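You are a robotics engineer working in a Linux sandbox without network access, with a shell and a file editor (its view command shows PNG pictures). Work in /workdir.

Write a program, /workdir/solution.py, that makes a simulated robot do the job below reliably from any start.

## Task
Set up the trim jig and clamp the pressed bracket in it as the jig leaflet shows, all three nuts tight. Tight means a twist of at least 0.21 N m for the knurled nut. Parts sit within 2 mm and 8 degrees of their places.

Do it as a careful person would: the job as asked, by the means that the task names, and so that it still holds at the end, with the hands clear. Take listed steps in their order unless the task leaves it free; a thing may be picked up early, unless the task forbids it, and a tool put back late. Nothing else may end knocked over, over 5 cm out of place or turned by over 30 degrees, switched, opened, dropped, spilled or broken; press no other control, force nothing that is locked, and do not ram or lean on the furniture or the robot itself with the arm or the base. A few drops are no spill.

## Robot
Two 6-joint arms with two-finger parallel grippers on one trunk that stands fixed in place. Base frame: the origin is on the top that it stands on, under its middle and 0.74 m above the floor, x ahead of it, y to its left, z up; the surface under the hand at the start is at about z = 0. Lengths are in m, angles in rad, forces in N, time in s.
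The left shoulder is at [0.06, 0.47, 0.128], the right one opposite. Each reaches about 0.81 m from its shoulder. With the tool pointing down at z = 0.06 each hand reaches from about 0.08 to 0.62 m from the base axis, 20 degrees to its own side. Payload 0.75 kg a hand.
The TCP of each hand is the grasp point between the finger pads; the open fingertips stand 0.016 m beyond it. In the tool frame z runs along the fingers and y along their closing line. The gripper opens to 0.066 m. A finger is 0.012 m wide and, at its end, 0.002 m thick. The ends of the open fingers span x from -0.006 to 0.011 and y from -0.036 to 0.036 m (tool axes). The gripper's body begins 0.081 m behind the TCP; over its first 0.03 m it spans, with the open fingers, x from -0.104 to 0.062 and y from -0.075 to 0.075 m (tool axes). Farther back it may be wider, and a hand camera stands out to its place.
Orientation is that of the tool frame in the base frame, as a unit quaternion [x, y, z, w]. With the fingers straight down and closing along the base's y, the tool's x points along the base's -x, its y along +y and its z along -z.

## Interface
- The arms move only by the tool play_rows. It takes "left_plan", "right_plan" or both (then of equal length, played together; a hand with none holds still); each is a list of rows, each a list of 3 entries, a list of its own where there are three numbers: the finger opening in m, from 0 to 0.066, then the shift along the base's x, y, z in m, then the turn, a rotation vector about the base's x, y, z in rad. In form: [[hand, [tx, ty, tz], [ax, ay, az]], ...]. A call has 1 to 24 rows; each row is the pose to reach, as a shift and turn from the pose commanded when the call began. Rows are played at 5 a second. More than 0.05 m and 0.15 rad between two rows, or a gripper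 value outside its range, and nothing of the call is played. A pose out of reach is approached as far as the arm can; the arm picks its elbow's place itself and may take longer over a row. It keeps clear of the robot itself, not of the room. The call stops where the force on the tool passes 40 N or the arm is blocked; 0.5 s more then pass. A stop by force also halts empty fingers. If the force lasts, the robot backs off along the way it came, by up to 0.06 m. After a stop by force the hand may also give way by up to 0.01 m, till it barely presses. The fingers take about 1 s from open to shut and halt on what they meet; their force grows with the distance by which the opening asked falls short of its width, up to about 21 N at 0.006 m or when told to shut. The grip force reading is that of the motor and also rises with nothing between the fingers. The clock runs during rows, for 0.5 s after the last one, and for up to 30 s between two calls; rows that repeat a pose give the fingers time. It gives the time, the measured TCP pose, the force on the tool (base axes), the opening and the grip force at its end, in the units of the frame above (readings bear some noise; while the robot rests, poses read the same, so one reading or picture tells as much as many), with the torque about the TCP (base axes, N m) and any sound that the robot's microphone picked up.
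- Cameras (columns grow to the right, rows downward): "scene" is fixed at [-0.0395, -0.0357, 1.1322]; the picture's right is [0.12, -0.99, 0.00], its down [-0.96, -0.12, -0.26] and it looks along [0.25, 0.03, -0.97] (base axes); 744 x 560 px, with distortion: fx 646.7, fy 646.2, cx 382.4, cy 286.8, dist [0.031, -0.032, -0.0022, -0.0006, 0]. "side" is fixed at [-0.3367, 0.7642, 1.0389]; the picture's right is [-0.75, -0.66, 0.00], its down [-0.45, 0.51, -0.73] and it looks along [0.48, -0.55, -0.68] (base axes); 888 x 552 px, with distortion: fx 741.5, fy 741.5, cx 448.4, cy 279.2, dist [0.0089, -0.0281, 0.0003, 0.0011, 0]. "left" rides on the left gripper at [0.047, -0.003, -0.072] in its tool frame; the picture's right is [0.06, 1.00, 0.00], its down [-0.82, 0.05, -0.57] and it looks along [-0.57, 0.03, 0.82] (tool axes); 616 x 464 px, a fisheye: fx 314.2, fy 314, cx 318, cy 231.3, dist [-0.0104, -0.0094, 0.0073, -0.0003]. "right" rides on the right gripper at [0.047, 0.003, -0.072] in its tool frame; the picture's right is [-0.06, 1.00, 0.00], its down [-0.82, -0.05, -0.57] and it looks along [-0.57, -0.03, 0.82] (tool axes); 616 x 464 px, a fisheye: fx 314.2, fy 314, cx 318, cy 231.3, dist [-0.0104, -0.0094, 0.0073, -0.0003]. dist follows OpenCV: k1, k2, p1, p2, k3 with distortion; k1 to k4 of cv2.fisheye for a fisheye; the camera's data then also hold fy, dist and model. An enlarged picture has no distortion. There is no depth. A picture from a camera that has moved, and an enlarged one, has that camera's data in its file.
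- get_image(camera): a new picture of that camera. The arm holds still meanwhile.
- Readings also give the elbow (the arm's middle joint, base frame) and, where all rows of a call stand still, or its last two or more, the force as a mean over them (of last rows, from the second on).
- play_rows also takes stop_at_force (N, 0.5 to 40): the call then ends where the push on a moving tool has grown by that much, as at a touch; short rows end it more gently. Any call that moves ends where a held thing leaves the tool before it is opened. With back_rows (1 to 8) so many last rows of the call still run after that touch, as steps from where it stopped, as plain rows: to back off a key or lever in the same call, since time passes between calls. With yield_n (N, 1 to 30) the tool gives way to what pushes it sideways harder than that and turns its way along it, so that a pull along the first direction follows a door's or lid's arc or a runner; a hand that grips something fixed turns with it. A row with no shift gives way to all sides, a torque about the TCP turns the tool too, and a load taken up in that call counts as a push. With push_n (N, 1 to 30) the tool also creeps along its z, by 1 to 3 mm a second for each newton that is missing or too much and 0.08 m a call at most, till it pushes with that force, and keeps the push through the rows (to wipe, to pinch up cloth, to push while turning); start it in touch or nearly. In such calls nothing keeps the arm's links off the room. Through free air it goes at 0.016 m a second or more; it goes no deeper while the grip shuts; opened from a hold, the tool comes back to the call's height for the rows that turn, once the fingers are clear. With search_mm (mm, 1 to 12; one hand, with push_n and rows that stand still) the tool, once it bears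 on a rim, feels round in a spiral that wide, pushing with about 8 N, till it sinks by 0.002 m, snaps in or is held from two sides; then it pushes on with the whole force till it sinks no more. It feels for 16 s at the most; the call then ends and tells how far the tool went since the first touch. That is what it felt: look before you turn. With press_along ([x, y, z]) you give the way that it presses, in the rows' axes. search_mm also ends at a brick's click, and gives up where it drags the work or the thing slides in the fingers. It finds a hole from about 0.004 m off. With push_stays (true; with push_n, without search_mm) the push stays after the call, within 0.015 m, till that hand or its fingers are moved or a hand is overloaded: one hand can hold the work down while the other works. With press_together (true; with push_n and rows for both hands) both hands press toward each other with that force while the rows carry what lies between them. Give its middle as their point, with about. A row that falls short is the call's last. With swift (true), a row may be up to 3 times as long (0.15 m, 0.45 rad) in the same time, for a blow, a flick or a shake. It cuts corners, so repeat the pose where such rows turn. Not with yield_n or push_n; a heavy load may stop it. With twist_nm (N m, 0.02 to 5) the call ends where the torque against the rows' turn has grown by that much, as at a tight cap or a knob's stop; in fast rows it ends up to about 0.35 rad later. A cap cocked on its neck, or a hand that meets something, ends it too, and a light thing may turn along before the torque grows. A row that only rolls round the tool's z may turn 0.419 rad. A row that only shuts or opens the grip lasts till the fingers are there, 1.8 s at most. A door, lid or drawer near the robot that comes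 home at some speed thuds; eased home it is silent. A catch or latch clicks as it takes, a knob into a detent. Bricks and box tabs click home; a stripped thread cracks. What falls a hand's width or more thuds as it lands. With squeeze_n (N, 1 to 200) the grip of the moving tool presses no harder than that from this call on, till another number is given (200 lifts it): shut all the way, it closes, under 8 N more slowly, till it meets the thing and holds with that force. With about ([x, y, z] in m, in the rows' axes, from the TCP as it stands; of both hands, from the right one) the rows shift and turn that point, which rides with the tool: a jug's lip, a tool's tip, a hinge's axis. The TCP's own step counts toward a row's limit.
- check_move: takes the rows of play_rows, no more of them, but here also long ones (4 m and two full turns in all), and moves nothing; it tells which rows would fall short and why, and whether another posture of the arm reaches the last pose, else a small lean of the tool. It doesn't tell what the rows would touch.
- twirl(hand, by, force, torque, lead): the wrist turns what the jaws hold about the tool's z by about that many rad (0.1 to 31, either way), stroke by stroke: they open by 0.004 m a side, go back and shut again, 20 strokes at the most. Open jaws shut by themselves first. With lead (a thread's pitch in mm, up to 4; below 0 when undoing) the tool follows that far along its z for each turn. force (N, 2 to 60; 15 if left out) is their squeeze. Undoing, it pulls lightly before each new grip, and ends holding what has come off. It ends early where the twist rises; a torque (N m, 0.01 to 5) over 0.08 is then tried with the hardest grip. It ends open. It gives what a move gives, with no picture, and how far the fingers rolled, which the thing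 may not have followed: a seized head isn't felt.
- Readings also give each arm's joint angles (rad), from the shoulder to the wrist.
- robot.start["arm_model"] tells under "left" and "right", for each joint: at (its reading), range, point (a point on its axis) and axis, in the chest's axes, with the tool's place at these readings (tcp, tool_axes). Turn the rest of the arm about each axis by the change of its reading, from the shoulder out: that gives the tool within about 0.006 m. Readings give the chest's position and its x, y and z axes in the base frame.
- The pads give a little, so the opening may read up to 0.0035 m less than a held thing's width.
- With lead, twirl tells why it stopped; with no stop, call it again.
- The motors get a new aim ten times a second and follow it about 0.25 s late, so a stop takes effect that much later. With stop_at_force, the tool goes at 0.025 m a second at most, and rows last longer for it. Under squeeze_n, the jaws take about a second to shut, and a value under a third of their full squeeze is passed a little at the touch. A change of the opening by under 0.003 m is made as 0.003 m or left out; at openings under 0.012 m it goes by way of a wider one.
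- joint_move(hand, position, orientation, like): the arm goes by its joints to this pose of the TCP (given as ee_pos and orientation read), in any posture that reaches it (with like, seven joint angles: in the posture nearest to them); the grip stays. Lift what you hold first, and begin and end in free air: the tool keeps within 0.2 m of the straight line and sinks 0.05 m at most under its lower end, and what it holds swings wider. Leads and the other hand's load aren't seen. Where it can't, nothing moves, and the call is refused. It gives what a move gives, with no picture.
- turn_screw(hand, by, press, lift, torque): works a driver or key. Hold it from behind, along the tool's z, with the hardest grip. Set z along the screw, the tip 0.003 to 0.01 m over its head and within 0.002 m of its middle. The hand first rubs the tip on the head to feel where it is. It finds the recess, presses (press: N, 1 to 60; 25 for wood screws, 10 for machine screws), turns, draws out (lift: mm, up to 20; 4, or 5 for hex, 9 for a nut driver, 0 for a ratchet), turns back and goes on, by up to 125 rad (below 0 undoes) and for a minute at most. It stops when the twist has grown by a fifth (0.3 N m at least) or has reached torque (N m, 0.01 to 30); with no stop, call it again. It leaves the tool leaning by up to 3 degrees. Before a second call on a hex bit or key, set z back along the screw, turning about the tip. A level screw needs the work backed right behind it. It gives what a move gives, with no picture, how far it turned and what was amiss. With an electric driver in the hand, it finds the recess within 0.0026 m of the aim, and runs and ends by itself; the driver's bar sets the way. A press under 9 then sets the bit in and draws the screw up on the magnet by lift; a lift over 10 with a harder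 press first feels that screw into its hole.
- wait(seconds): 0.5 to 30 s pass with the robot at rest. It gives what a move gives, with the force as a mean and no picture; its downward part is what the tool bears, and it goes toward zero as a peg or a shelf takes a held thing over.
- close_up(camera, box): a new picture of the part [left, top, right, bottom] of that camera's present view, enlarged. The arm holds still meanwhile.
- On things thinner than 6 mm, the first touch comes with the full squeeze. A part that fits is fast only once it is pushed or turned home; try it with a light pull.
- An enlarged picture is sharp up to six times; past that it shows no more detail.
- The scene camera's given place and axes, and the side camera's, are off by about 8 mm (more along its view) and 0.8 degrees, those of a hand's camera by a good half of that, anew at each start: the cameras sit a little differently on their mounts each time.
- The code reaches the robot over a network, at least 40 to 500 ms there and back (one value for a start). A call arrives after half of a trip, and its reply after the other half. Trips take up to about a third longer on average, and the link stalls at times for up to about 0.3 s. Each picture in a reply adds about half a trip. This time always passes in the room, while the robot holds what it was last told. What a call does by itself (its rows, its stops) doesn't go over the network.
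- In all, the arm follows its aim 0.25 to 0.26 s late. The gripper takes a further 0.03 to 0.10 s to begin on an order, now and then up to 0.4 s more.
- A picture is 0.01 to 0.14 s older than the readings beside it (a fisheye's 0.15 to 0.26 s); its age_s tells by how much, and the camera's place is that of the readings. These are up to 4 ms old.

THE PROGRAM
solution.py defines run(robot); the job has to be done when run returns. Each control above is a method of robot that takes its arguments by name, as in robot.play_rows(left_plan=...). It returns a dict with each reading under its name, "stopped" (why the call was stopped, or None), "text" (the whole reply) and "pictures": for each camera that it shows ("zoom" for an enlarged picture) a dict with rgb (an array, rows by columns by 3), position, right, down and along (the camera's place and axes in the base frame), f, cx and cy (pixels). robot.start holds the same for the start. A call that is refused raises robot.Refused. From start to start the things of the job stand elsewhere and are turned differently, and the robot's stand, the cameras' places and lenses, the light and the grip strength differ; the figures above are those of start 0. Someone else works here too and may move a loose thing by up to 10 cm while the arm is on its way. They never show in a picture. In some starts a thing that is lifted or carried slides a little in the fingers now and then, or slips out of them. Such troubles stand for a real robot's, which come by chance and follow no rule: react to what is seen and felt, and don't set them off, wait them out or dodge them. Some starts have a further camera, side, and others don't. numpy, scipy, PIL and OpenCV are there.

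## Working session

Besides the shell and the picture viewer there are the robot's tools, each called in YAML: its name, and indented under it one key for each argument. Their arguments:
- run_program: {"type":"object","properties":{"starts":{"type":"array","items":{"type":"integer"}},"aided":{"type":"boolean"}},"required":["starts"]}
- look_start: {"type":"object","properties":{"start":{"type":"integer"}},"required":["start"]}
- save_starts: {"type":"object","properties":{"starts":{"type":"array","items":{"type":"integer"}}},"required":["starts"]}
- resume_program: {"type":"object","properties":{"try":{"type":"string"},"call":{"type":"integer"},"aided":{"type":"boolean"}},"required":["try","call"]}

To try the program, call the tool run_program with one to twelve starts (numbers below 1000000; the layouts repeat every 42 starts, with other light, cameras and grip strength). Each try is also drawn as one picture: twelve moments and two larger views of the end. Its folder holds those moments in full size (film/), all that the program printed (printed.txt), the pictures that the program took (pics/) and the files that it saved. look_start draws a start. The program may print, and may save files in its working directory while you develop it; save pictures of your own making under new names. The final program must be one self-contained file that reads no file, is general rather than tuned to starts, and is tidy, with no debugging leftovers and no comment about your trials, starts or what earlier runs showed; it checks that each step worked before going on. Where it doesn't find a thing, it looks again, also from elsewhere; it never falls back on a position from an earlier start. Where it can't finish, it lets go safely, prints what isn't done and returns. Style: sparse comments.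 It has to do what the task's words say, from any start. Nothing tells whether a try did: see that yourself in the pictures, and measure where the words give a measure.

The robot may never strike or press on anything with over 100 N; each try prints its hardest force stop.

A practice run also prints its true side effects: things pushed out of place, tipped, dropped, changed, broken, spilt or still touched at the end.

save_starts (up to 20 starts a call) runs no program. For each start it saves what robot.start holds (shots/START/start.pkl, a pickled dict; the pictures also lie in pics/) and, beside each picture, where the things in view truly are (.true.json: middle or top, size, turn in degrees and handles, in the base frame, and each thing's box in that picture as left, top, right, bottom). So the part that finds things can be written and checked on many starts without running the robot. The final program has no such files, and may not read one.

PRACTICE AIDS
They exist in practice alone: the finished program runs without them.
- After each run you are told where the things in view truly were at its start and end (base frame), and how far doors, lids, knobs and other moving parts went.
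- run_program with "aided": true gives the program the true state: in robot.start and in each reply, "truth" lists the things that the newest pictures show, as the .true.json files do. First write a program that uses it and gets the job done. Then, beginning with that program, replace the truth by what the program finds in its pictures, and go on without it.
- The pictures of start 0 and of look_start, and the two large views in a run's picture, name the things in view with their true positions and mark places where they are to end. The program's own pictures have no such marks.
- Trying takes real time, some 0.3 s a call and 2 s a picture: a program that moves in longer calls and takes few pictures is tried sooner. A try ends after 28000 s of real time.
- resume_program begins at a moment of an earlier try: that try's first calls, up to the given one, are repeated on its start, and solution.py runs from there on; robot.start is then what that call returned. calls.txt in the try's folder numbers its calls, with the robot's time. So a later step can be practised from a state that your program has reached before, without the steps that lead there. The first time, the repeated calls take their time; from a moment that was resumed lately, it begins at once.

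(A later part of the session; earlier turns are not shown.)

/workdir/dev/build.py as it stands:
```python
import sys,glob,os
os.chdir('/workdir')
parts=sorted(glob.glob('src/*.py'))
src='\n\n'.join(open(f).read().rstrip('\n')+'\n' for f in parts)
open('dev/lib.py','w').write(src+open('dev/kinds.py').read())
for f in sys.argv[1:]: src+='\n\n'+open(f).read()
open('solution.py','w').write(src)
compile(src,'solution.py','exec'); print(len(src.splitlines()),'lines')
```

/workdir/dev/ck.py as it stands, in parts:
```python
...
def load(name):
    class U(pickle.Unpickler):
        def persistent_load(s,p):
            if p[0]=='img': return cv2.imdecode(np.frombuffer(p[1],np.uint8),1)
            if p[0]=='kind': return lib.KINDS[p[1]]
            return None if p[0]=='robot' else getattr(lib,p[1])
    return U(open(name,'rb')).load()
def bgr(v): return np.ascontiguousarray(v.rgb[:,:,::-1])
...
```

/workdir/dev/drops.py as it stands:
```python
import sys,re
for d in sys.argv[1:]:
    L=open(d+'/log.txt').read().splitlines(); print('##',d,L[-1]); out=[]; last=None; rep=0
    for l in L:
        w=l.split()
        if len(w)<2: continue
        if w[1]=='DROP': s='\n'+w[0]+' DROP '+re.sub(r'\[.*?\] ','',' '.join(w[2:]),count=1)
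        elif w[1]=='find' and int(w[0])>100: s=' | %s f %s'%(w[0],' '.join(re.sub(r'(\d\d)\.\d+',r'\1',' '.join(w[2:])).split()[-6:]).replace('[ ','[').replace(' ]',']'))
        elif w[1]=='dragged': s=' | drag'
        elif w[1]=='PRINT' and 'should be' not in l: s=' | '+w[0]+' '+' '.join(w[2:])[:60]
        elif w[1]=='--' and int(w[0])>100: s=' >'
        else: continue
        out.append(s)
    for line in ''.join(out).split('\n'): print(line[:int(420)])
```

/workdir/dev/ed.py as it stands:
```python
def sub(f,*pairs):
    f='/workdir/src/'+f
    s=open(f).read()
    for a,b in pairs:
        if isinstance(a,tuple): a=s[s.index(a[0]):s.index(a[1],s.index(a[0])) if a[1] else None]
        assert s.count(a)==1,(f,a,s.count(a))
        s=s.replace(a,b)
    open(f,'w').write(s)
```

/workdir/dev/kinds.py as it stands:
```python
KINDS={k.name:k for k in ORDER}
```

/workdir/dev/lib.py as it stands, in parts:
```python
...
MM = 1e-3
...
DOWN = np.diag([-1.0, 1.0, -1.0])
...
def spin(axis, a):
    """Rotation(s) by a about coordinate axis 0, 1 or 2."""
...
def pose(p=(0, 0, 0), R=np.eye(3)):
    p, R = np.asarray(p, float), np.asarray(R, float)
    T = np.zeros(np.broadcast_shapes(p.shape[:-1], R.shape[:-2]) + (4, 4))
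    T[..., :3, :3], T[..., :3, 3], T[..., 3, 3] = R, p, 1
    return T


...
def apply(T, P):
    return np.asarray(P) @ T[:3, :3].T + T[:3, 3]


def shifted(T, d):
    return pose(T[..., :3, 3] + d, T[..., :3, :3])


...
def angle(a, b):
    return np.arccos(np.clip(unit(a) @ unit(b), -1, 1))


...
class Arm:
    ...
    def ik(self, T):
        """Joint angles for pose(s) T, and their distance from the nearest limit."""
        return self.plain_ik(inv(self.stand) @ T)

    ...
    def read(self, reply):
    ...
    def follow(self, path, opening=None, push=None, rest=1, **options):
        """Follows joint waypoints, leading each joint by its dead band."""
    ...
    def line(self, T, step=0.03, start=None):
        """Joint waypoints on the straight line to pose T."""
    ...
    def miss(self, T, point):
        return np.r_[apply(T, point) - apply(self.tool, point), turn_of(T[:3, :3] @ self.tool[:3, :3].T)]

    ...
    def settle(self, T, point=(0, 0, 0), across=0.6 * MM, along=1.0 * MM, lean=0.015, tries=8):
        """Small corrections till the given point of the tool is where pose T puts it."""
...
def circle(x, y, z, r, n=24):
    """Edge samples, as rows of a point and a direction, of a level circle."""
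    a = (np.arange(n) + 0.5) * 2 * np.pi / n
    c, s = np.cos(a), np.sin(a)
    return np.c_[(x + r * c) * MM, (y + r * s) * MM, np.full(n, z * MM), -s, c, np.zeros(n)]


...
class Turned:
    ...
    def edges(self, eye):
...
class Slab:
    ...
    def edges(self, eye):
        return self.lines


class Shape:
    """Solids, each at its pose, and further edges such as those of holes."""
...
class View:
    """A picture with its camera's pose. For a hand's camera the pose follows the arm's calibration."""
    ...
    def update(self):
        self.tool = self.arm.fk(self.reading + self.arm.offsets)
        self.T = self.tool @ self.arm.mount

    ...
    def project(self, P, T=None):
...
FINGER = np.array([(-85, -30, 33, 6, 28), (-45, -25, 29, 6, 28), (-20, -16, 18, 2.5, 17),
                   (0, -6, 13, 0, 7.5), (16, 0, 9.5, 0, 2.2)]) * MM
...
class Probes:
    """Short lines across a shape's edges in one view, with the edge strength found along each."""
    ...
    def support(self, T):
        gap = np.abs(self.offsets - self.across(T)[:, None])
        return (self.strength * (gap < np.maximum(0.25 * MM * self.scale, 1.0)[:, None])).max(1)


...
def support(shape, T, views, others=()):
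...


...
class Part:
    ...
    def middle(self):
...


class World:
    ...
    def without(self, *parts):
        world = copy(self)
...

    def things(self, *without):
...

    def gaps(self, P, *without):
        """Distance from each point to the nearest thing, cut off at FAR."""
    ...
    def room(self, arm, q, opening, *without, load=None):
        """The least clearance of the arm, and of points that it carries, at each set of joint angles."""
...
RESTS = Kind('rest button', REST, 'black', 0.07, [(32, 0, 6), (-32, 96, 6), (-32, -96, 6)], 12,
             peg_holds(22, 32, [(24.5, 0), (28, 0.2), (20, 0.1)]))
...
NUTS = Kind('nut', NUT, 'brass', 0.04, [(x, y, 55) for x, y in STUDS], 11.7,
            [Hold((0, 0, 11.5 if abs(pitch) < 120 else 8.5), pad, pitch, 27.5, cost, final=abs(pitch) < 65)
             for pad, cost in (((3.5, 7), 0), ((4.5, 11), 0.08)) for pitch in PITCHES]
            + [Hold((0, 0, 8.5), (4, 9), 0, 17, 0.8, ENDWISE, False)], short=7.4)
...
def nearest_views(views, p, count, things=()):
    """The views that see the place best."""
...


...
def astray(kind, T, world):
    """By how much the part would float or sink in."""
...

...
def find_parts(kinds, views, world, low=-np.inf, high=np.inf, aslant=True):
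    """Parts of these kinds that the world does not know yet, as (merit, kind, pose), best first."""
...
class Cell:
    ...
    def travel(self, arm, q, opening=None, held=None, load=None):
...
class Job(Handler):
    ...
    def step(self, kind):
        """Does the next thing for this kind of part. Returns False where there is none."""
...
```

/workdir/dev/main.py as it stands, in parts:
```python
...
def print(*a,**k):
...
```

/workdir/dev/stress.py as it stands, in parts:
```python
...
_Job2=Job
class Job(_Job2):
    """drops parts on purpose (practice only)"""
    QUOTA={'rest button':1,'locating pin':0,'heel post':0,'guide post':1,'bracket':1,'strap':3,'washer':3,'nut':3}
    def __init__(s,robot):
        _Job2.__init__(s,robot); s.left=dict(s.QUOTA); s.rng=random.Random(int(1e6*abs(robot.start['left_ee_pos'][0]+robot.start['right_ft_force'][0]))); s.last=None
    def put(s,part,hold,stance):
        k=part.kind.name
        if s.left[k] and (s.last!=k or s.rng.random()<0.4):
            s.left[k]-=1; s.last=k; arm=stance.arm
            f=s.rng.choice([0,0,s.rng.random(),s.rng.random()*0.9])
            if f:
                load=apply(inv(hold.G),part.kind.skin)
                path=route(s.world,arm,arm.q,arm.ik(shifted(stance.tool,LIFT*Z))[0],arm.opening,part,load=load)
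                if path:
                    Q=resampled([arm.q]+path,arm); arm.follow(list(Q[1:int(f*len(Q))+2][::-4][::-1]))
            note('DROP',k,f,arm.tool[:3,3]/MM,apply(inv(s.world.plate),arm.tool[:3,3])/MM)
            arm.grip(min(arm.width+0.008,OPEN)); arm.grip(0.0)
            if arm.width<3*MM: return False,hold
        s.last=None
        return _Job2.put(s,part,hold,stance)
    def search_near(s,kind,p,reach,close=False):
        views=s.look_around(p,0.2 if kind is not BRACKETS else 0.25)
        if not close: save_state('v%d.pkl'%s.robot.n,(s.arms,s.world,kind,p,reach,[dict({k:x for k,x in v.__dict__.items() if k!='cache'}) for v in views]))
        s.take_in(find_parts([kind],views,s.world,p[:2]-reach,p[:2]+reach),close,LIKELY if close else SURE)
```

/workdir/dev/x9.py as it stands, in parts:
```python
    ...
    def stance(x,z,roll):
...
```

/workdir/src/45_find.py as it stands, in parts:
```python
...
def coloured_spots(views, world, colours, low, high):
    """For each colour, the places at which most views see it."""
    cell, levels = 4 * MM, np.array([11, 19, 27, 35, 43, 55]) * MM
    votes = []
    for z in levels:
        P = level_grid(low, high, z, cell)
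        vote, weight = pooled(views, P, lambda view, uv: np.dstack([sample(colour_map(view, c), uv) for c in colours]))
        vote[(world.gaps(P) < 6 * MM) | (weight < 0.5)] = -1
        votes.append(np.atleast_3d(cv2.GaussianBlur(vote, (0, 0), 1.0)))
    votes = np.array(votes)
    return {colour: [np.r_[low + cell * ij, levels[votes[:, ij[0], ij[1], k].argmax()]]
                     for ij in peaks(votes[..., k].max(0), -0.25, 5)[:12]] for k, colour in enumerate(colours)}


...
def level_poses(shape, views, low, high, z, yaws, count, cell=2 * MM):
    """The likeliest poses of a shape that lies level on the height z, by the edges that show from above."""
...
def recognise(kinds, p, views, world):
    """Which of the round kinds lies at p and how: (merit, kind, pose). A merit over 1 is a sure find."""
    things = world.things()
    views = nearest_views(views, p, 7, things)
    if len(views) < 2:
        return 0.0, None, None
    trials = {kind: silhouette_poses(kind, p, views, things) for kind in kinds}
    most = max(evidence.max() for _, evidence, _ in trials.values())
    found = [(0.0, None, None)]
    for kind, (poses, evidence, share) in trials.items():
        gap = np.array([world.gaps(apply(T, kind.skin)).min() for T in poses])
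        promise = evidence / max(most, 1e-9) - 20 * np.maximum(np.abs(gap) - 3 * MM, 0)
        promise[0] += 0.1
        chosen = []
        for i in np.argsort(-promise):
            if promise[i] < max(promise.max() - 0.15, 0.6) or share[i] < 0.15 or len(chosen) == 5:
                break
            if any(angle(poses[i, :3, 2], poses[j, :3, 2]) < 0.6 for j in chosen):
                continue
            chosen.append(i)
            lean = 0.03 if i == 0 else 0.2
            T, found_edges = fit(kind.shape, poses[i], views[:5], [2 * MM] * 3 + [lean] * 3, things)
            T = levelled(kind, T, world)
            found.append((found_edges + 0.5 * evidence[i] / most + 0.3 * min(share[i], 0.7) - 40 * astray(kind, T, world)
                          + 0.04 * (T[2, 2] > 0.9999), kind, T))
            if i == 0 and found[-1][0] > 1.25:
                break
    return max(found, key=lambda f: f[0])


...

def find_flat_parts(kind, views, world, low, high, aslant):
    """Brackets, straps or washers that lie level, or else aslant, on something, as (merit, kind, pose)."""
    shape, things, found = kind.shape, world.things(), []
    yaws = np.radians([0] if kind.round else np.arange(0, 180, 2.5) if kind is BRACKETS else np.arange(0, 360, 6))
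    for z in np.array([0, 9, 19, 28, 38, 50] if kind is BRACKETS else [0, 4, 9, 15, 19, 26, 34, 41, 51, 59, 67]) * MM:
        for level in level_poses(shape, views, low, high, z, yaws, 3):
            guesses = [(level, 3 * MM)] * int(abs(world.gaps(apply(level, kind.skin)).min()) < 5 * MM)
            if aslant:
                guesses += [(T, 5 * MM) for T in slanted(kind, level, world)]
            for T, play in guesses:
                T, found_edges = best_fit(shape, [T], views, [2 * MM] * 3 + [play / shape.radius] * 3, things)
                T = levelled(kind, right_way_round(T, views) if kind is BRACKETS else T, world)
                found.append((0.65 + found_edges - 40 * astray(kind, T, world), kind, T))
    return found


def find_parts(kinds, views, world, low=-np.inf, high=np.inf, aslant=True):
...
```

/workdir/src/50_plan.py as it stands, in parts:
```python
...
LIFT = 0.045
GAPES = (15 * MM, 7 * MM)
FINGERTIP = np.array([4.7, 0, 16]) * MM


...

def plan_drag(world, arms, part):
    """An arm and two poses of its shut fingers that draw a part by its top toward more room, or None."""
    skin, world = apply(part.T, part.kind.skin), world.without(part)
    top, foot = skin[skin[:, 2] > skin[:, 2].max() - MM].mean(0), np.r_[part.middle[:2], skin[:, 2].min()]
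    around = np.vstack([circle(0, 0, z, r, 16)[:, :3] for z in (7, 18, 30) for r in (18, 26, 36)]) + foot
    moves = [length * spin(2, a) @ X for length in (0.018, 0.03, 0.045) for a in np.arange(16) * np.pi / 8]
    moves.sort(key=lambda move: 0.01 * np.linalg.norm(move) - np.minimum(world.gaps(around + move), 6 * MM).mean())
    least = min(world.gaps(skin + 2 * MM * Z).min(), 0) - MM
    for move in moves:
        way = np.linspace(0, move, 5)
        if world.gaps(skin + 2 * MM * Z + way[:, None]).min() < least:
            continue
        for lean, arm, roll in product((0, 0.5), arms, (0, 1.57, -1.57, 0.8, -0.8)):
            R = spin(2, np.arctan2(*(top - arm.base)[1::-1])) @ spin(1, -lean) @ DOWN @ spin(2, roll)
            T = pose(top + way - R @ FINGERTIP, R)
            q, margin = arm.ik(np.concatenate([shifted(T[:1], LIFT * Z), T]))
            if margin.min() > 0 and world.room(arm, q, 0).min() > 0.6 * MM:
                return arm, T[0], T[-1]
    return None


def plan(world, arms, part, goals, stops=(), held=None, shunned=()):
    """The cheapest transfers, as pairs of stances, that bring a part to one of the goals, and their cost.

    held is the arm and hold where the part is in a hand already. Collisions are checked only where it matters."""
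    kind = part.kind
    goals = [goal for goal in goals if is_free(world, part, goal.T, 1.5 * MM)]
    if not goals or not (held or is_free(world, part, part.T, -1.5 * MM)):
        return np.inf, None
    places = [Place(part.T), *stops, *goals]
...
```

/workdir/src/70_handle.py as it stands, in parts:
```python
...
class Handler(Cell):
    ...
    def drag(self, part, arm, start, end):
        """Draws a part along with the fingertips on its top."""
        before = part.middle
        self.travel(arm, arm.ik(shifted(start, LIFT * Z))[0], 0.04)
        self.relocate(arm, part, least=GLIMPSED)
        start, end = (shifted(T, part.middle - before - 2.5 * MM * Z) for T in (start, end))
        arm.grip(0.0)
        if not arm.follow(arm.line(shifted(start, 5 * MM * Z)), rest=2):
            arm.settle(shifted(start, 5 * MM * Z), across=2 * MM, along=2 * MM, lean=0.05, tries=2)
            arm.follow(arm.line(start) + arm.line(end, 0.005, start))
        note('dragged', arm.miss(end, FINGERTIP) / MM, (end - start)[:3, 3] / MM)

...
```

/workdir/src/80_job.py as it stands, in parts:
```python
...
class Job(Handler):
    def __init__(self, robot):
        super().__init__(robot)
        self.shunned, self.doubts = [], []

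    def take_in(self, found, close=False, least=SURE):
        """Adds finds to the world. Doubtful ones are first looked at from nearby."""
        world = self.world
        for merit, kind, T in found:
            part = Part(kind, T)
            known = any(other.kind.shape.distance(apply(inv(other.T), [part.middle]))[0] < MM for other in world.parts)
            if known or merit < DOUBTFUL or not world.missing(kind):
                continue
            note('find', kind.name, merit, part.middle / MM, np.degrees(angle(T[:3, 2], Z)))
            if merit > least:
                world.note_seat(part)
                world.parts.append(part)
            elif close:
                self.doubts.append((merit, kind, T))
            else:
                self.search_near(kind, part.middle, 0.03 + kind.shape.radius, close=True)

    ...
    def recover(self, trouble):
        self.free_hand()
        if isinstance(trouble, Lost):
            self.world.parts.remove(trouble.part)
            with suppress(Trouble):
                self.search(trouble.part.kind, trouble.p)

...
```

```bash
cd /workdir; python3 - <<'E'
import cv2,glob
ims=[]
for r in ('128','130','132'):
    im=cv2.imread('runs/040_start%s/film.png'%r); ims.append(cv2.resize(im[720:930,230:480],None,fx=2,fy=2,interpolation=cv2.INTER_CUBIC))
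cv2.imwrite('/tmp/m.png',cv2.hconcat(ims))
E
ls runs/040_start130/ | grep -E "^n1[0-9]{3}" | head; ls runs/040_start128/*.pkl | xargs -n1 basename | tr '\n' ' '; du -sh runs/040*; df -h . | tail -1
```

```text
n1011_relocate.jpg
n1034_relocate.jpg
n1172_relocate.jpg
n1178_fixture.jpg
n1178_held.jpg
n1185_relocate.jpg
n1188_relocate.jpg
n1227_relocate.jpg
n1229_relocate.jpg
n1352_relocate.jpg
ck.pkl t115.pkl t170.pkl t294.pkl t346.pkl t382.pkl t403.pkl t436.pkl t511.pkl t522.pkl t713.pkl t747.pkl t769.pkl t808.pkl t848.pkl t87.pkl t929.pkl v126.pkl v181.pkl v305.pkl v357.pkl v394.pkl v414.pkl v448.pkl v522.pkl v535.pkl v724.pkl v758.pkl v781.pkl v820.pkl v860.pkl v941.pkl v99.pkl w0.pkl 159M	runs/040_start128
354M	runs/040_start130
128M	runs/040_start131
429M	runs/040_start132
/dev/vda        252G  5.2G   76G   7% /
```

```bash
cd /workdir/dev; cat > vs.py <<'E'
from ck import *
def loadv(f):
    arms,W,kind,p,reach,vs=load(f); views=[]
    for d in vs:
        v=View.__new__(View); v.__dict__.update(d); v.cache={}; views.append(v)
    return arms,W,kind,p,reach,views
def crops(f,p=None,half=70,k=2,n=4):
    arms,W,kind,p0,reach,views=loadv(f); p=p0 if p is None else np.array(p)*MM; out=[]
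    for v in views[:n]:
        u,w=v.project(p).astype(int); im=np.pad(bgr(v),((300,300),(300,300),(0,0)))
        out.append(cv2.resize(im[w+300-half:w+300+half,u+300-half:u+300+half],(280,280),interpolation=cv2.INTER_CUBIC))
    while len(out)<n: out.append(out[0]*0)
    return np.hstack(out)
if __name__=='__main__':
    cv2.imwrite('/tmp/m.png',np.vstack([crops('../runs/040_start128/v941.pkl',(320,-130,30),130),crops('../runs/040_start130/v1054.pkl',(300,-110,30),130),crops('../runs/040_start130/v1032.pkl',(390,-75,26),70),crops('../runs/040_start132/v555.pkl',(301,112,14),90)]))
E
python3 vs.py
```

```text
(no output)
```

View /tmp/m.png

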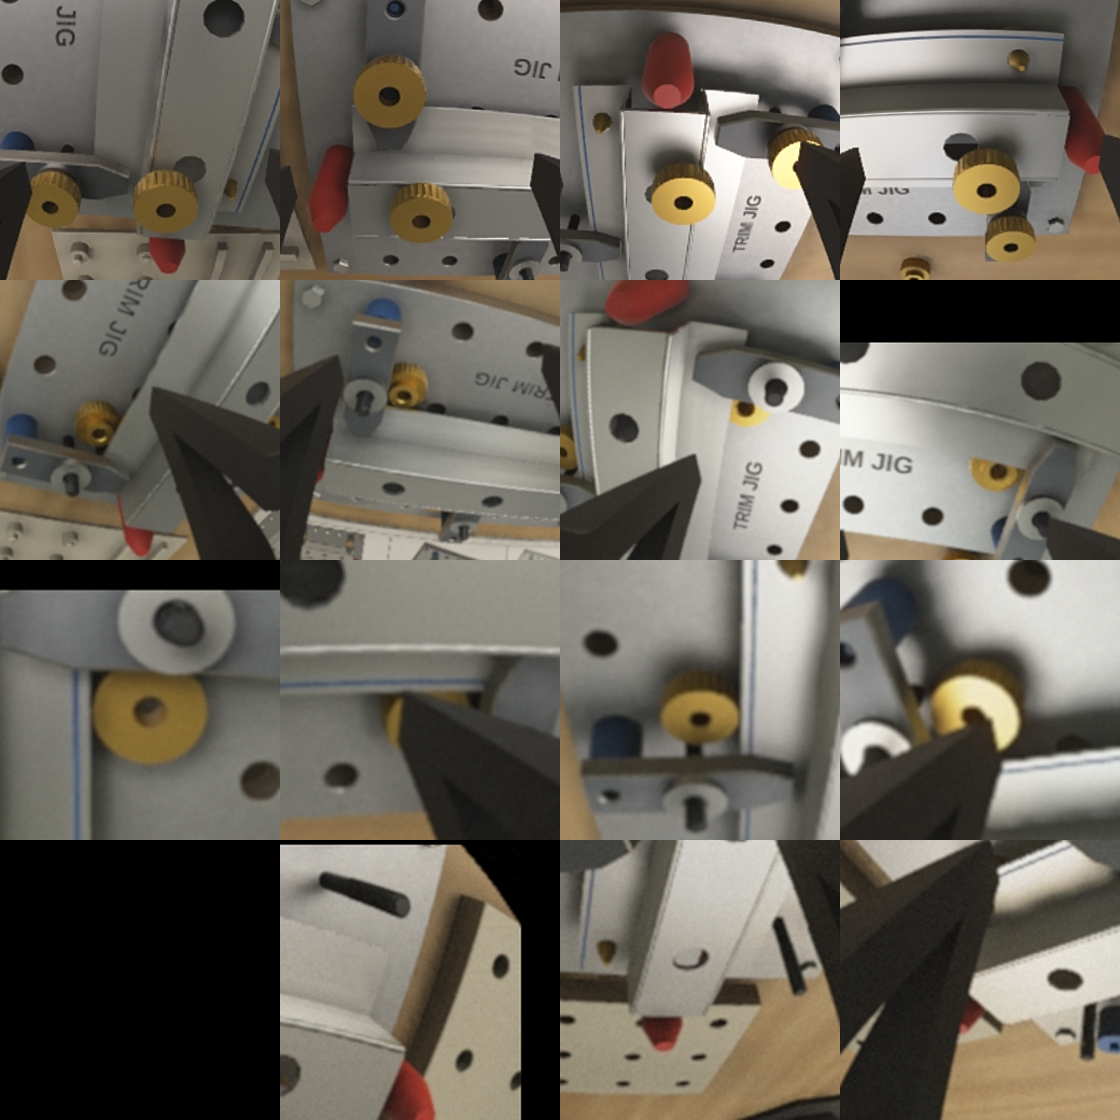

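```bash
cd /workdir/dev; cat > t5.py <<'E'
from vs import *
import sys,time
def marks_of(shape): return Shape(shape.solids,[shape.marks],True)
for f in sys.argv[1:]:
    arms,W,kind,p,reach,views=loadv(f)
    if kind.colour!='grey': continue
    t=time.time(); found=find_parts([kind],views,W,p[:2]-reach,p[:2]+reach); things=W.things(); out=[]; seen=[]
    for merit,k,T in found:
        c=apply(T,kind.centre)
        if any(np.linalg.norm(c-s)<0.012 for s in seen) or merit<0.95: continue
        seen.append(c); V=nearest_views(views,c,6)
        n=sum(Probes(v,kind.shape,T,MM,things).count for v in V); n0=sum(Probes(View_free(v),kind.shape,T,MM).count for v in V) if 0 else sum(Probes(v,kind.shape,T,MM).count for v in V)
        M=marks_of(kind.shape); nm=sum(Probes(v,M,T,MM,things).count for v in V)
        out.append('%.2f %s t%.0f n%d/%d holes %.2f/%d as%.1f'%(merit,(c/MM).round().astype(int).tolist(),np.degrees(angle(T[:3,2],Z)),n,n0,support(M,T,V,things),nm,astray(kind,T,W)/MM))
        if len(out)==3: break
    print(f[17:-4],kind.name,'%.0fs'%(time.time()-t),' | '.join(out),flush=True)
E
A=$(ls ../runs/040_start128/v*.pkl ../runs/040_start131/v*.pkl); B=$(ls ../runs/040_start130/v???.pkl ../runs/040_start132/v[345]??.pkl); (python3 t5.py $A > /tmp/a.txt & python3 t5.py $B > /tmp/b.txt; wait); cat /tmp/a.txt /tmp/b.txt
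```

```text
128/v357 bracket 14s 1.21 [408, -364, 31] t23 n1091/1091 holes 0.74/384 as0.0 | 1.01 [424, -362, 30] t24 n1185/1185 holes 0.08/480 as0.0 | 1.00 [395, -369, 30] t24 n1175/1175 holes 0.09/463 as0.0
128/v394 strap 9s 1.39 [309, -106, 46] t7 n26/135 holes 0.00/0 as0.0 | 1.21 [426, -331, 20] t0 n386/397 holes 0.25/133 as0.0 | 1.18 [422, -285, 20] t0 n608/626 holes 0.26/192 as0.0
128/v414 strap 9s 1.25 [417, -240, 21] t3 n612/612 holes 0.26/192 as0.0 | 1.20 [426, -331, 20] t0 n585/610 holes 0.26/192 as0.0 | 1.19 [423, -285, 20] t0 n617/617 holes 0.26/192 as0.0
128/v448 strap 7s 1.19 [409, -90, 37] t23 n606/606 holes 0.32/192 as0.0 | 1.13 [265, 34, 40] t12 n135/153 holes 0.19/48 as0.0 | 1.13 [282, 21, 45] t0 n123/166 holes 0.34/48 as0.0
128/v522 strap 8s 1.45 [372, 33, 18] t0 n14/332 holes 0.00/0 as3.5 | 1.37 [274, 45, 46] t0 n248/277 holes 0.52/83 as0.0 | 1.27 [410, -51, 46] t0 n232/316 holes 0.41/83 as0.0
128/v535 strap 8s 1.35 [273, 45, 46] t0 n251/319 holes 0.46/83 as0.0 | 1.22 [409, -51, 46] t4 n353/417 holes 0.44/116 as0.0 | 1.03 [248, 45, 46] t3 n305/398 holes 0.44/95 as0.0
128/v724 washer 2s 1.34 [278, -186, 20] t0 n321/340 holes 0.50/96 as0.0 | 1.20 [199, -215, 3] t5 n29/172 holes 0.00/0 as3.3 | 1.07 [277, -146, 52] t0 n307/340 holes 0.25/70 as0.0
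128/v781 washer 3s 1.38 [435, -46, 43] t4 n11/172 holes 0.00/0 as2.4 | 1.33 [275, -146, 49] t0 n29/143 holes 0.00/0 as2.5 | 1.27 [422, -185, 20] t0 n342/342 holes 0.52/96 as0.0
128/v820 washer 3s 1.47 [376, -72, 37] t3 n17/171 holes 0.00/0 as0.1 | 1.33 [421, -188, 20] t0 n341/341 holes 0.42/96 as0.0 | 1.26 [435, -51, 18] t5 n57/247 holes 0.00/0 as1.5
131/v407 bracket 9s 1.30 [354, -499, 13] t0 n1314/1314 holes 0.66/475 as0.0 | 1.09 [394, -442, 14] t0 n1054/1115 holes 0.36/338 as0.7 | 1.01 [368, -479, 13] t0 n1273/1274 holes 0.03/459 as0.0
131/v424 bracket 9s 1.31 [355, -500, 13] t0 n1310/1310 holes 0.63/473 as0.0 | 1.06 [395, -442, 17] t0 n1049/1102 holes 0.17/336 as1.5 | 1.04 [363, -488, 13] t0 n1284/1284 holes 0.08/461 as0.0
131/v470 strap 7s 1.16 [407, -249, 21] t3 n565/606 holes 0.29/192 as0.0 | 1.12 [407, -296, 20] t0 n615/615 holes 0.24/192 as0.0 | 1.11 [407, -341, 20] t0 n590/606 holes 0.24/192 as0.0
131/v516 strap 8s 1.17 [407, -297, 20] t0 n379/384 holes 0.29/120 as0.0 | 1.15 [441, -159, 23] t0 n616/616 holes 0.20/192 as0.0 | 1.08 [364, -31, 32] t2 n27/319 holes 0.00/0 as0.2
131/v563 strap 7s 1.26 [400, -49, 46] t0 n284/303 holes 0.35/84 as0.0 | 1.15 [441, -159, 23] t0 n614/614 holes 0.18/192 as0.0 | 1.03 [535, -45, 70] t29 n313/313 holes 0.20/96 as0.4
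131/v624 washer 2s 1.22 [297, -263, 7] t3 n339/339 holes 0.37/96 as0.0 | 1.15 [235, -147, 42] t4 n31/171 holes 0.00/0 as1.7 | 1.13 [326, -295, 17] t0 n325/340 holes 0.39/96 as0.0
131/v660 washer 3s 1.33 [400, -215, 2] t0 n319/341 holes 0.26/96 as0.0 | 1.27 [297, -263, 8] t2 n253/254 holes 0.35/72 as0.0 | 1.21 [268, -252, 4] t11 n70/171 holes 0.44/13 as0.6
131/v697 washer 3s 1.34 [397, -215, 2] t0 n325/342 holes 0.35/96 as0.0 | 1.23 [275, -77, 39] t34 n55/73 holes 0.70/20 as1.7 | 1.22 [269, -146, 49] t0 n44/171 holes 0.00/0 as2.5
130/v379 bracket 10s 1.24 [433, -484, 13] t0 n1252/1252 holes 0.55/412 as0.0 | 1.04 [364, -470, 13] t0 n1119/1119 holes 0.28/366 as0.0 | 0.99 [501, -499, 13] t0 n1189/1189 holes 0.25/391 as0.0
130/v415 strap 7s 1.17 [255, -119, 30] t3 n117/166 holes 0.54/48 as0.0 | 1.12 [402, -365, 20] t0 n393/393 holes 0.26/133 as0.0 | 1.12 [281, -139, 30] t1 n80/259 holes 0.47/31 as0.5
130/v459 strap 7s 1.24 [399, -273, 20] t3 n506/506 holes 0.36/174 as0.0 | 1.13 [401, -365, 19] t0 n636/636 holes 0.27/192 as0.0 | 1.09 [375, -273, 20] t4 n504/504 holes 0.28/174 as0.0
130/v485 strap 7s 1.53 [360, 30, 22] t0 n14/380 holes 0.00/0 as1.2 | 1.23 [363, -129, 31] t4 n48/548 holes 0.00/0 as3.0 | 1.19 [399, -51, 46] t3 n166/257 holes 0.57/50 as0.0
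130/v498 strap 8s 1.17 [398, -51, 46] t0 n350/397 holes 0.43/116 as0.0 | 1.01 [400, 110, 13] t45 n381/392 holes 0.29/123 as0.0 | 0.97 [216, -86, 23] t0 n161/161 holes 0.16/48 as0.0
130/v833 strap 8s 1.14 [403, -366, 20] t7 n636/636 holes 0.36/192 as0.0 | 1.03 [299, -212, 18] t49 n287/308 holes 0.34/90 as0.0 | 0.98 [378, -366, 20] t9 n620/620 holes 0.32/192 as0.0
130/v880 washer 3s 1.20 [318, -275, 17] t0 n324/342 holes 0.51/96 as0.0 | 1.17 [397, -304, 8] t5 n287/329 holes 0.31/96 as0.0 | 1.17 [321, -367, 17] t0 n339/343 holes 0.39/96 as0.0
130/v921 washer 3s 1.43 [292, -143, 42] t4 n5/171 holes 0.00/0 as2.0 | 1.17 [397, -304, 6] t4 n183/251 holes 0.36/72 as0.0 | 1.16 [327, -279, 14] t46 n339/339 holes 0.33/94 as0.0
130/v950 washer 2s 1.30 [352, -228, 2] t0 n342/342 holes 0.31/96 as0.0 | 1.24 [266, -148, 54] t2 n150/171 holes 0.21/35 as0.0 | 1.22 [397, -304, 7] t3 n287/317 holes 0.39/94 as0.0
132/v385 bracket 10s 1.24 [328, -432, 13] t0 n1302/1302 holes 0.56/422 as0.0 | 0.98 [398, -435, 13] t0 n1243/1243 holes 0.25/412 as0.0
132/v409 bracket 11s 1.26 [323, -51, 56] t10 n1125/1138 holes 0.57/382 as0.0
132/v444 strap 8s 1.12 [363, -243, 20] t0 n236/282 holes 0.28/96 as0.0 | 1.08 [275, -236, 24] t15 n484/518 holes 0.20/175 as0.0 | 0.99 [369, -99, 66] t33 n264/264 holes 0.27/125 as0.0
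132/v489 strap 8s 1.23 [279, 25, 48] t5 n107/153 holes 0.48/38 as0.0 | 1.18 [271, -145, 46] t3 n254/311 holes 0.25/84 as0.0 | 1.08 [440, -103, 23] t0 n613/613 holes 0.15/192 as0.0
132/v503 strap 7s 1.22 [271, -145, 46] t0 n212/287 holes 0.24/74 as0.0 | 1.16 [437, -102, 23] t2 n236/254 holes 0.26/72 as0.0 | 1.09 [418, -76, 23] t0 n210/314 holes 0.32/96 as0.0
132/v555 strap 7s 1.34 [271, -145, 46] t0 n61/110 holes 0.42/27 as0.0 | 1.18 [406, -47, 46] t0 n518/598 holes 0.27/167 as0.0 | 1.17 [300, 112, 15] t45 n178/402 holes 0.60/59 as0.0
```

```bash
cd /workdir/dev; cat > e1.py <<'E'
from ed import sub
sub('45_find.py',
("cell, levels = 4 * MM, np.array([11, 19, 27, 35, 43, 55]) * MM","cell, levels = 4 * MM, np.array([11, 19, 27, 35, 43, 53, 64, 76]) * MM"),
("""                found.append((0.65 + found_edges - 40 * astray(kind, T, world), kind, T))
    return found
""","""                found.append((0.65 + found_edges - 40 * astray(kind, T, world), kind, T))
    known = {}
    return [(merit - discount(shape, T, views, things, known), kind, T) for merit, kind, T in found if merit > 0.85]
"""),
("def find_flat_parts(",'''def discount(shape, T, views, things, known):
    """What to take off a fit's support where little of the shape shows, or its edges are those of known things."""
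    borrowed, count = 0.0, 1e-3
    for view in nearest_views(views, apply(T, shape.middle), 6):
        if view not in known:
            known[view] = [p for p in (Probes(view, *thing, MM, things) for thing in things) if p.count]
        probes = Probes(view, shape, T, MM, things)
        if probes.count:
            shared = np.zeros(probes.count, bool)
            for other in known[view]:
                d = probes.uv[:, None] - other.uv
                shared |= ((np.abs((d * other.normal).sum(2)) < 1.5) & (np.linalg.norm(d, axis=2) < 6 * MM * other.scale)
                           & (np.abs(probes.normal @ other.normal.T) > 0.96)).any(1)
            borrowed, count = borrowed + np.maximum(probes.support(T) - 0.3, 0)[shared].sum(), count + probes.count
    return borrowed / count + max(0.3 * np.sqrt(len(shape.edges(Z)) / count) - 0.2, 0)


def find_flat_parts('''))
sub('50_plan.py',
("FINGERTIP = np.array([4.7, 0, 16]) * MM\n",""),
(("def plan_drag","def plan(world"),
'''def plan_drag(world, arms, part):
    """An arm and two poses of its shut fingers, whose corner hooks a part's top and draws it toward more room."""
    skin, world = apply(part.T, part.kind.skin), world.without(part)
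    top, foot = skin[skin[:, 2] > skin[:, 2].max() - 2 * MM].mean(0), np.r_[part.middle[:2], skin[:, 2].min()]
    around = np.vstack([circle(0, 0, z, r, 16)[:, :3] for z in (7, 18, 30) for r in (18, 26, 36)]) + foot
    moves = [length * spin(2, a) @ X for length in (0.018, 0.03, 0.045) for a in np.arange(16) * np.pi / 8]
    moves.sort(key=lambda move: 0.01 * np.linalg.norm(move) - np.minimum(world.gaps(around + move), 6 * MM).mean())
    least = min(world.gaps(skin + 2 * MM * Z).min(), 0) - MM
    for move in moves:
        way = np.linspace(0, move, 4)
        if world.gaps(skin + 2 * MM * Z + way[:, None]).min() < least:
            continue
        for lean, arm, heading in product((-0.5, 0.5, -0.25, 0.25), arms, np.arange(8) * np.pi / 4):
            R = spin(2, heading) @ spin(1, lean) @ DOWN
            corner = min((R @ (x, 0, FINGER[-1, 0]) for x in FINGER[-1, 1:3]), key=lambda corner: corner[2])
            T = pose(top + way - corner, R)
            q, margin = arm.ik(np.concatenate([shifted(T[:1], LIFT * Z), T]))
            if margin.min() > 0.05 and world.room(arm, q, 0).min() > 0.6 * MM:
                return arm, T[0], T[-1]
    return None


'''))
sub('70_handle.py',
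("part.middle - before - 2.5 * MM * Z","part.middle - before - 4 * MM * Z"),
("arm.follow(arm.line(shifted(start, 5 * MM * Z)), rest=2)","arm.follow(arm.line(shifted(start, 7 * MM * Z)), rest=2)"),
("arm.settle(shifted(start, 5 * MM * Z), across=2 * MM","arm.settle(shifted(start, 7 * MM * Z), across=1.4 * MM"),
("arm.miss(end, FINGERTIP)","arm.miss(end, (0, 0, 0))"),
("self.travel(arm, arm.ik(shifted(start, LIFT * Z))[0], 0.04)","self.travel(arm, arm.ik(shifted(start, LIFT * Z))[0], 0.03)"))
sub('80_job.py',
("self.shunned, self.doubts = [], []","self.shunned, self.doubts, self.letdowns = [], [], []"),
("""        for merit, kind, T in found:
            part = Part(kind, T)
""","""        for merit, kind, T in found:
            part = Part(kind, T)
            merit -= 0.04 * sum(other.kind is kind and np.linalg.norm(other.middle - part.middle) < 0.01 for other in self.letdowns)
"""),
("""            self.world.parts.remove(trouble.part)
""","""            self.world.parts.remove(trouble.part)
            self.letdowns.append(trouble.part)
"""))
E
python3 e1.py; cd ..; python3 dev/build.py dev/devlog.py dev/main.py dev/stress.py; cd dev; sed -i 's/if len(out)==3: break/if len(out)==4: break/; s/        seen.append(c); V=/        if any(o.kind.shape.distance(apply(inv(o.T),[c]))[0]<MM for o in W.parts): continue\n        seen.append(c); V=/; s/ n%d\/%d holes %.2f\/%d as%.1f/ n%d/; s/,n,n0,support(M,T,V,things),nm,astray(kind,T,W)\/MM))/,n))/; s/merit<0.95/merit<0.92/' t5.py
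A=$(ls ../runs/040_start128/v*.pkl ../runs/040_start131/v*.pkl); B=$(ls ../runs/040_start130/v???.pkl ../runs/040_start132/v[345]??.pkl); (python3 t5.py $A > /tmp/a.txt & python3 t5.py $B > /tmp/b.txt; wait); cat /tmp/a.txt /tmp/b.txt | tr -d ','
```

```text
2282 lines
128/v357 bracket 17s 1.20 [408 -364 31] t23 n1091 | 1.01 [424 -362 30] t24 n1185 | 1.00 [395 -369 30] t24 n1175
128/v394 strap 10s 1.18 [417 -240 20] t0 n612
128/v414 strap 11s 1.24 [417 -240 21] t3 n612 | 1.19 [423 -285 20] t0 n617
128/v448 strap 8s 1.18 [409 -90 37] t23 n606
128/v522 strap 9s 
128/v535 strap 8s 0.95 [376 -3 36] t0 n402
128/v724 washer 3s 1.33 [278 -186 20] t0 n321 | 1.02 [277 -146 52] t0 n307
128/v781 washer 3s 1.26 [422 -185 20] t0 n342
128/v820 washer 4s 1.31 [421 -188 20] t0 n341
131/v407 bracket 10s 1.30 [354 -499 13] t0 n1314 | 1.09 [394 -442 14] t0 n1054 | 1.01 [368 -479 13] t0 n1273
131/v424 bracket 9s 1.31 [355 -500 13] t0 n1310 | 1.06 [395 -442 17] t0 n1049 | 1.04 [363 -488 13] t0 n1284
131/v470 strap 8s 1.12 [407 -296 20] t0 n615
131/v516 strap 10s 1.15 [441 -159 23] t0 n616 | 1.00 [464 -168 23] t0 n602
131/v563 strap 9s 1.15 [441 -159 23] t0 n614 | 1.01 [463 -168 24] t3 n621 | 0.96 [535 -45 70] t29 n313
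131/v624 washer 3s 1.22 [297 -263 7] t3 n339
131/v660 washer 4s 1.33 [400 -215 2] t0 n319 | 0.95 [268 -252 4] t11 n70
131/v697 washer 4s 1.34 [397 -215 2] t0 n325
130/v379 bracket 10s 1.24 [433 -484 13] t0 n1252 | 1.04 [364 -470 13] t0 n1119 | 0.99 [501 -499 13] t0 n1189
130/v415 strap 8s 1.08 [399 -273 19] t0 n611
130/v459 strap 8s 1.21 [399 -273 20] t3 n506 | 1.11 [401 -365 19] t0 n636 | 1.06 [375 -273 20] t4 n504
130/v485 strap 8s 
130/v498 strap 9s 
130/v833 strap 9s 1.13 [403 -366 20] t7 n636 | 0.97 [377 -366 21] t4 n624
130/v880 washer 4s 1.17 [397 -304 8] t5 n287
130/v921 washer 4s 1.12 [327 -279 14] t46 n339
130/v950 washer 3s 1.30 [352 -228 2] t0 n342
132/v385 bracket 10s 1.24 [328 -432 13] t0 n1302 | 0.98 [398 -435 13] t0 n1243
132/v409 bracket 12s 1.25 [323 -51 56] t10 n1125
132/v444 strap 9s 1.04 [274 -236 25] t11 n511
132/v489 strap 8s 1.08 [440 -103 23] t0 n613 | 0.94 [453 -124 23] t2 n618
132/v503 strap 9s 1.04 [437 -102 23] t2 n236 | 0.94 [418 -76 23] t0 n210
132/v555 strap 8s 
```

```bash
cd /workdir/dev; sed -i 's/found.append((0.65 + found_edges/found.append((0.7 + found_edges/' ../src/45_find.py; python3 - <<'E'
from vs import *
cv2.imwrite('/tmp/m.png',np.vstack([crops('../runs/040_start132/v555.pkl',(401,-11,37),110),crops('../runs/040_start130/v1054.pkl',(276,-126,29),45)]))
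E
```

```text
(no output)
```

View /tmp/m.png

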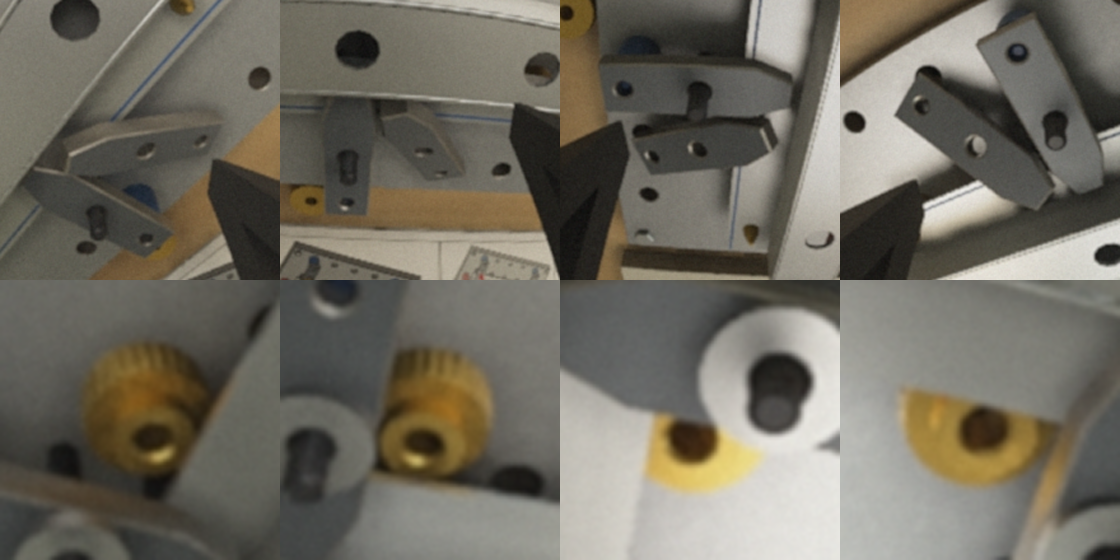

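```bash
cd /workdir/dev; cat > e1.py <<'E'
from ed import sub
sub('45_find.py',
("""        for level in level_poses(shape, views, low, high, z, yaws, 3):
""","""        levels = level_poses(shape, views, low, high, z, yaws, 20)
        for level in [T for T in levels if np.mean(world.gaps(apply(T, kind.body[::37])) < 0) < 0.3][:4]:
"""),
("        promise[0] += 0.1\n","        promise[[0, -1]] += 0.1, 0.1 * (kind in (RESTS, NUTS))\n"),
("lean = 0.03 if i == 0 else 0.2","lean = 0.03 if i in (0, len(poses) - 1) else 0.2"))
E
python3 e1.py; cd ..; python3 dev/build.py dev/devlog.py dev/main.py dev/stress.py; cd dev; python3 t5.py ../runs/040_start132/v555.pkl ../runs/040_start132/v444.pkl ../runs/040_start130/v921.pkl ../runs/040_start132/v409.pkl ../runs/040_start128/v448.pkl; cat > t6.py <<'E'
from vs import *
import sys,time
for f in sys.argv[1:]:
    arms,W,kind,p,reach,views=loadv(f)
    if kind.colour=='grey': continue
    t=time.time(); found=find_parts([kind],views,W,p[:2]-reach,p[:2]+reach)
    print(f[17:-4],kind.name,'%.0fs'%(time.time()-t),' | '.join('%.2f %s t%.0f'%(m,(apply(T,k.centre)/MM).round().astype(int).tolist(),np.degrees(angle(T[:3,2],Z))) for m,k,T in found[:3]))
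E
python3 t6.py ../runs/040_start130/v1054.pkl ../runs/040_start130/v1032.pkl ../runs/040_start128/v941.pkl ../runs/040_start131/v115.pkl ../runs/040_start131/v188.pkl ../runs/040_start131/v807.pkl
```

```text
2283 lines
132/v555 strap 13s 1.14 [403, -9, 38] t25 n615
132/v444 strap 12s 1.09 [274, -236, 25] t11 n511
130/v921 washer 5s 1.17 [327, -279, 14] t46 n339 | 0.95 [397, -304, 9] t13 n226
132/v409 bracket 13s 1.30 [323, -51, 56] t10 n1125
128/v448 strap 10s 1.23 [409, -90, 37] t23 n606 | 0.97 [407, -88, 26] t2 n470
130/v1054 nut 6s 1.21 [192, -128, 10] t0 | 1.05 [278, -126, 25] t180
130/v1032 nut 3s 1.26 [391, -76, 28] t0
128/v941 nut 3s 1.47 [331, -131, 77] t0 | 1.31 [161, -70, 9] t180
131/v115 rest button 3s 1.03 [378, 118, 14] t101 | 0.95 [521, 18, 49] t59 | 0.87 [481, 37, 25] t125
131/v188 rest button 3s 1.03 [361, 120, 15] t70 | 0.87 [529, 21, 48] t122 | 0.77 [300, 47, 42] t180
131/v807 nut 4s 1.29 [389, -97, 32] t57
```

```bash
cd /workdir/dev; python3 - <<'E'
s=open('stress.py').read()
s=s.replace("QUOTA={'rest button':1,'locating pin':0,'heel post':0,'guide post':1,'bracket':1,'strap':3,'washer':3,'nut':3}","QUOTA={'rest button':0,'locating pin':0,'heel post':0,'guide post':0,'bracket':0,'strap':1,'washer':0,'nut':2}")
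s=s.replace("f=s.rng.choice([0,0,s.rng.random(),s.rng.random()*0.9])","f=s.rng.uniform(0.3,0.85)")
s=s.replace("if s.left[k] and (s.last!=k or s.rng.random()<0.4):","if s.left[k] and s.last!=k and stance.place.seat is not None:")
s+='''    def step(s,kind):
        return s.robot.n<1050 and _Job2.step(s,kind)
'''
open('stress.py','w').write(s)
E
cd ..; python3 dev/build.py dev/devlog.py dev/main.py dev/stress.py; rm -rf keep/src_041; cp -r src keep/src_041
```

```text
2285 lines
```

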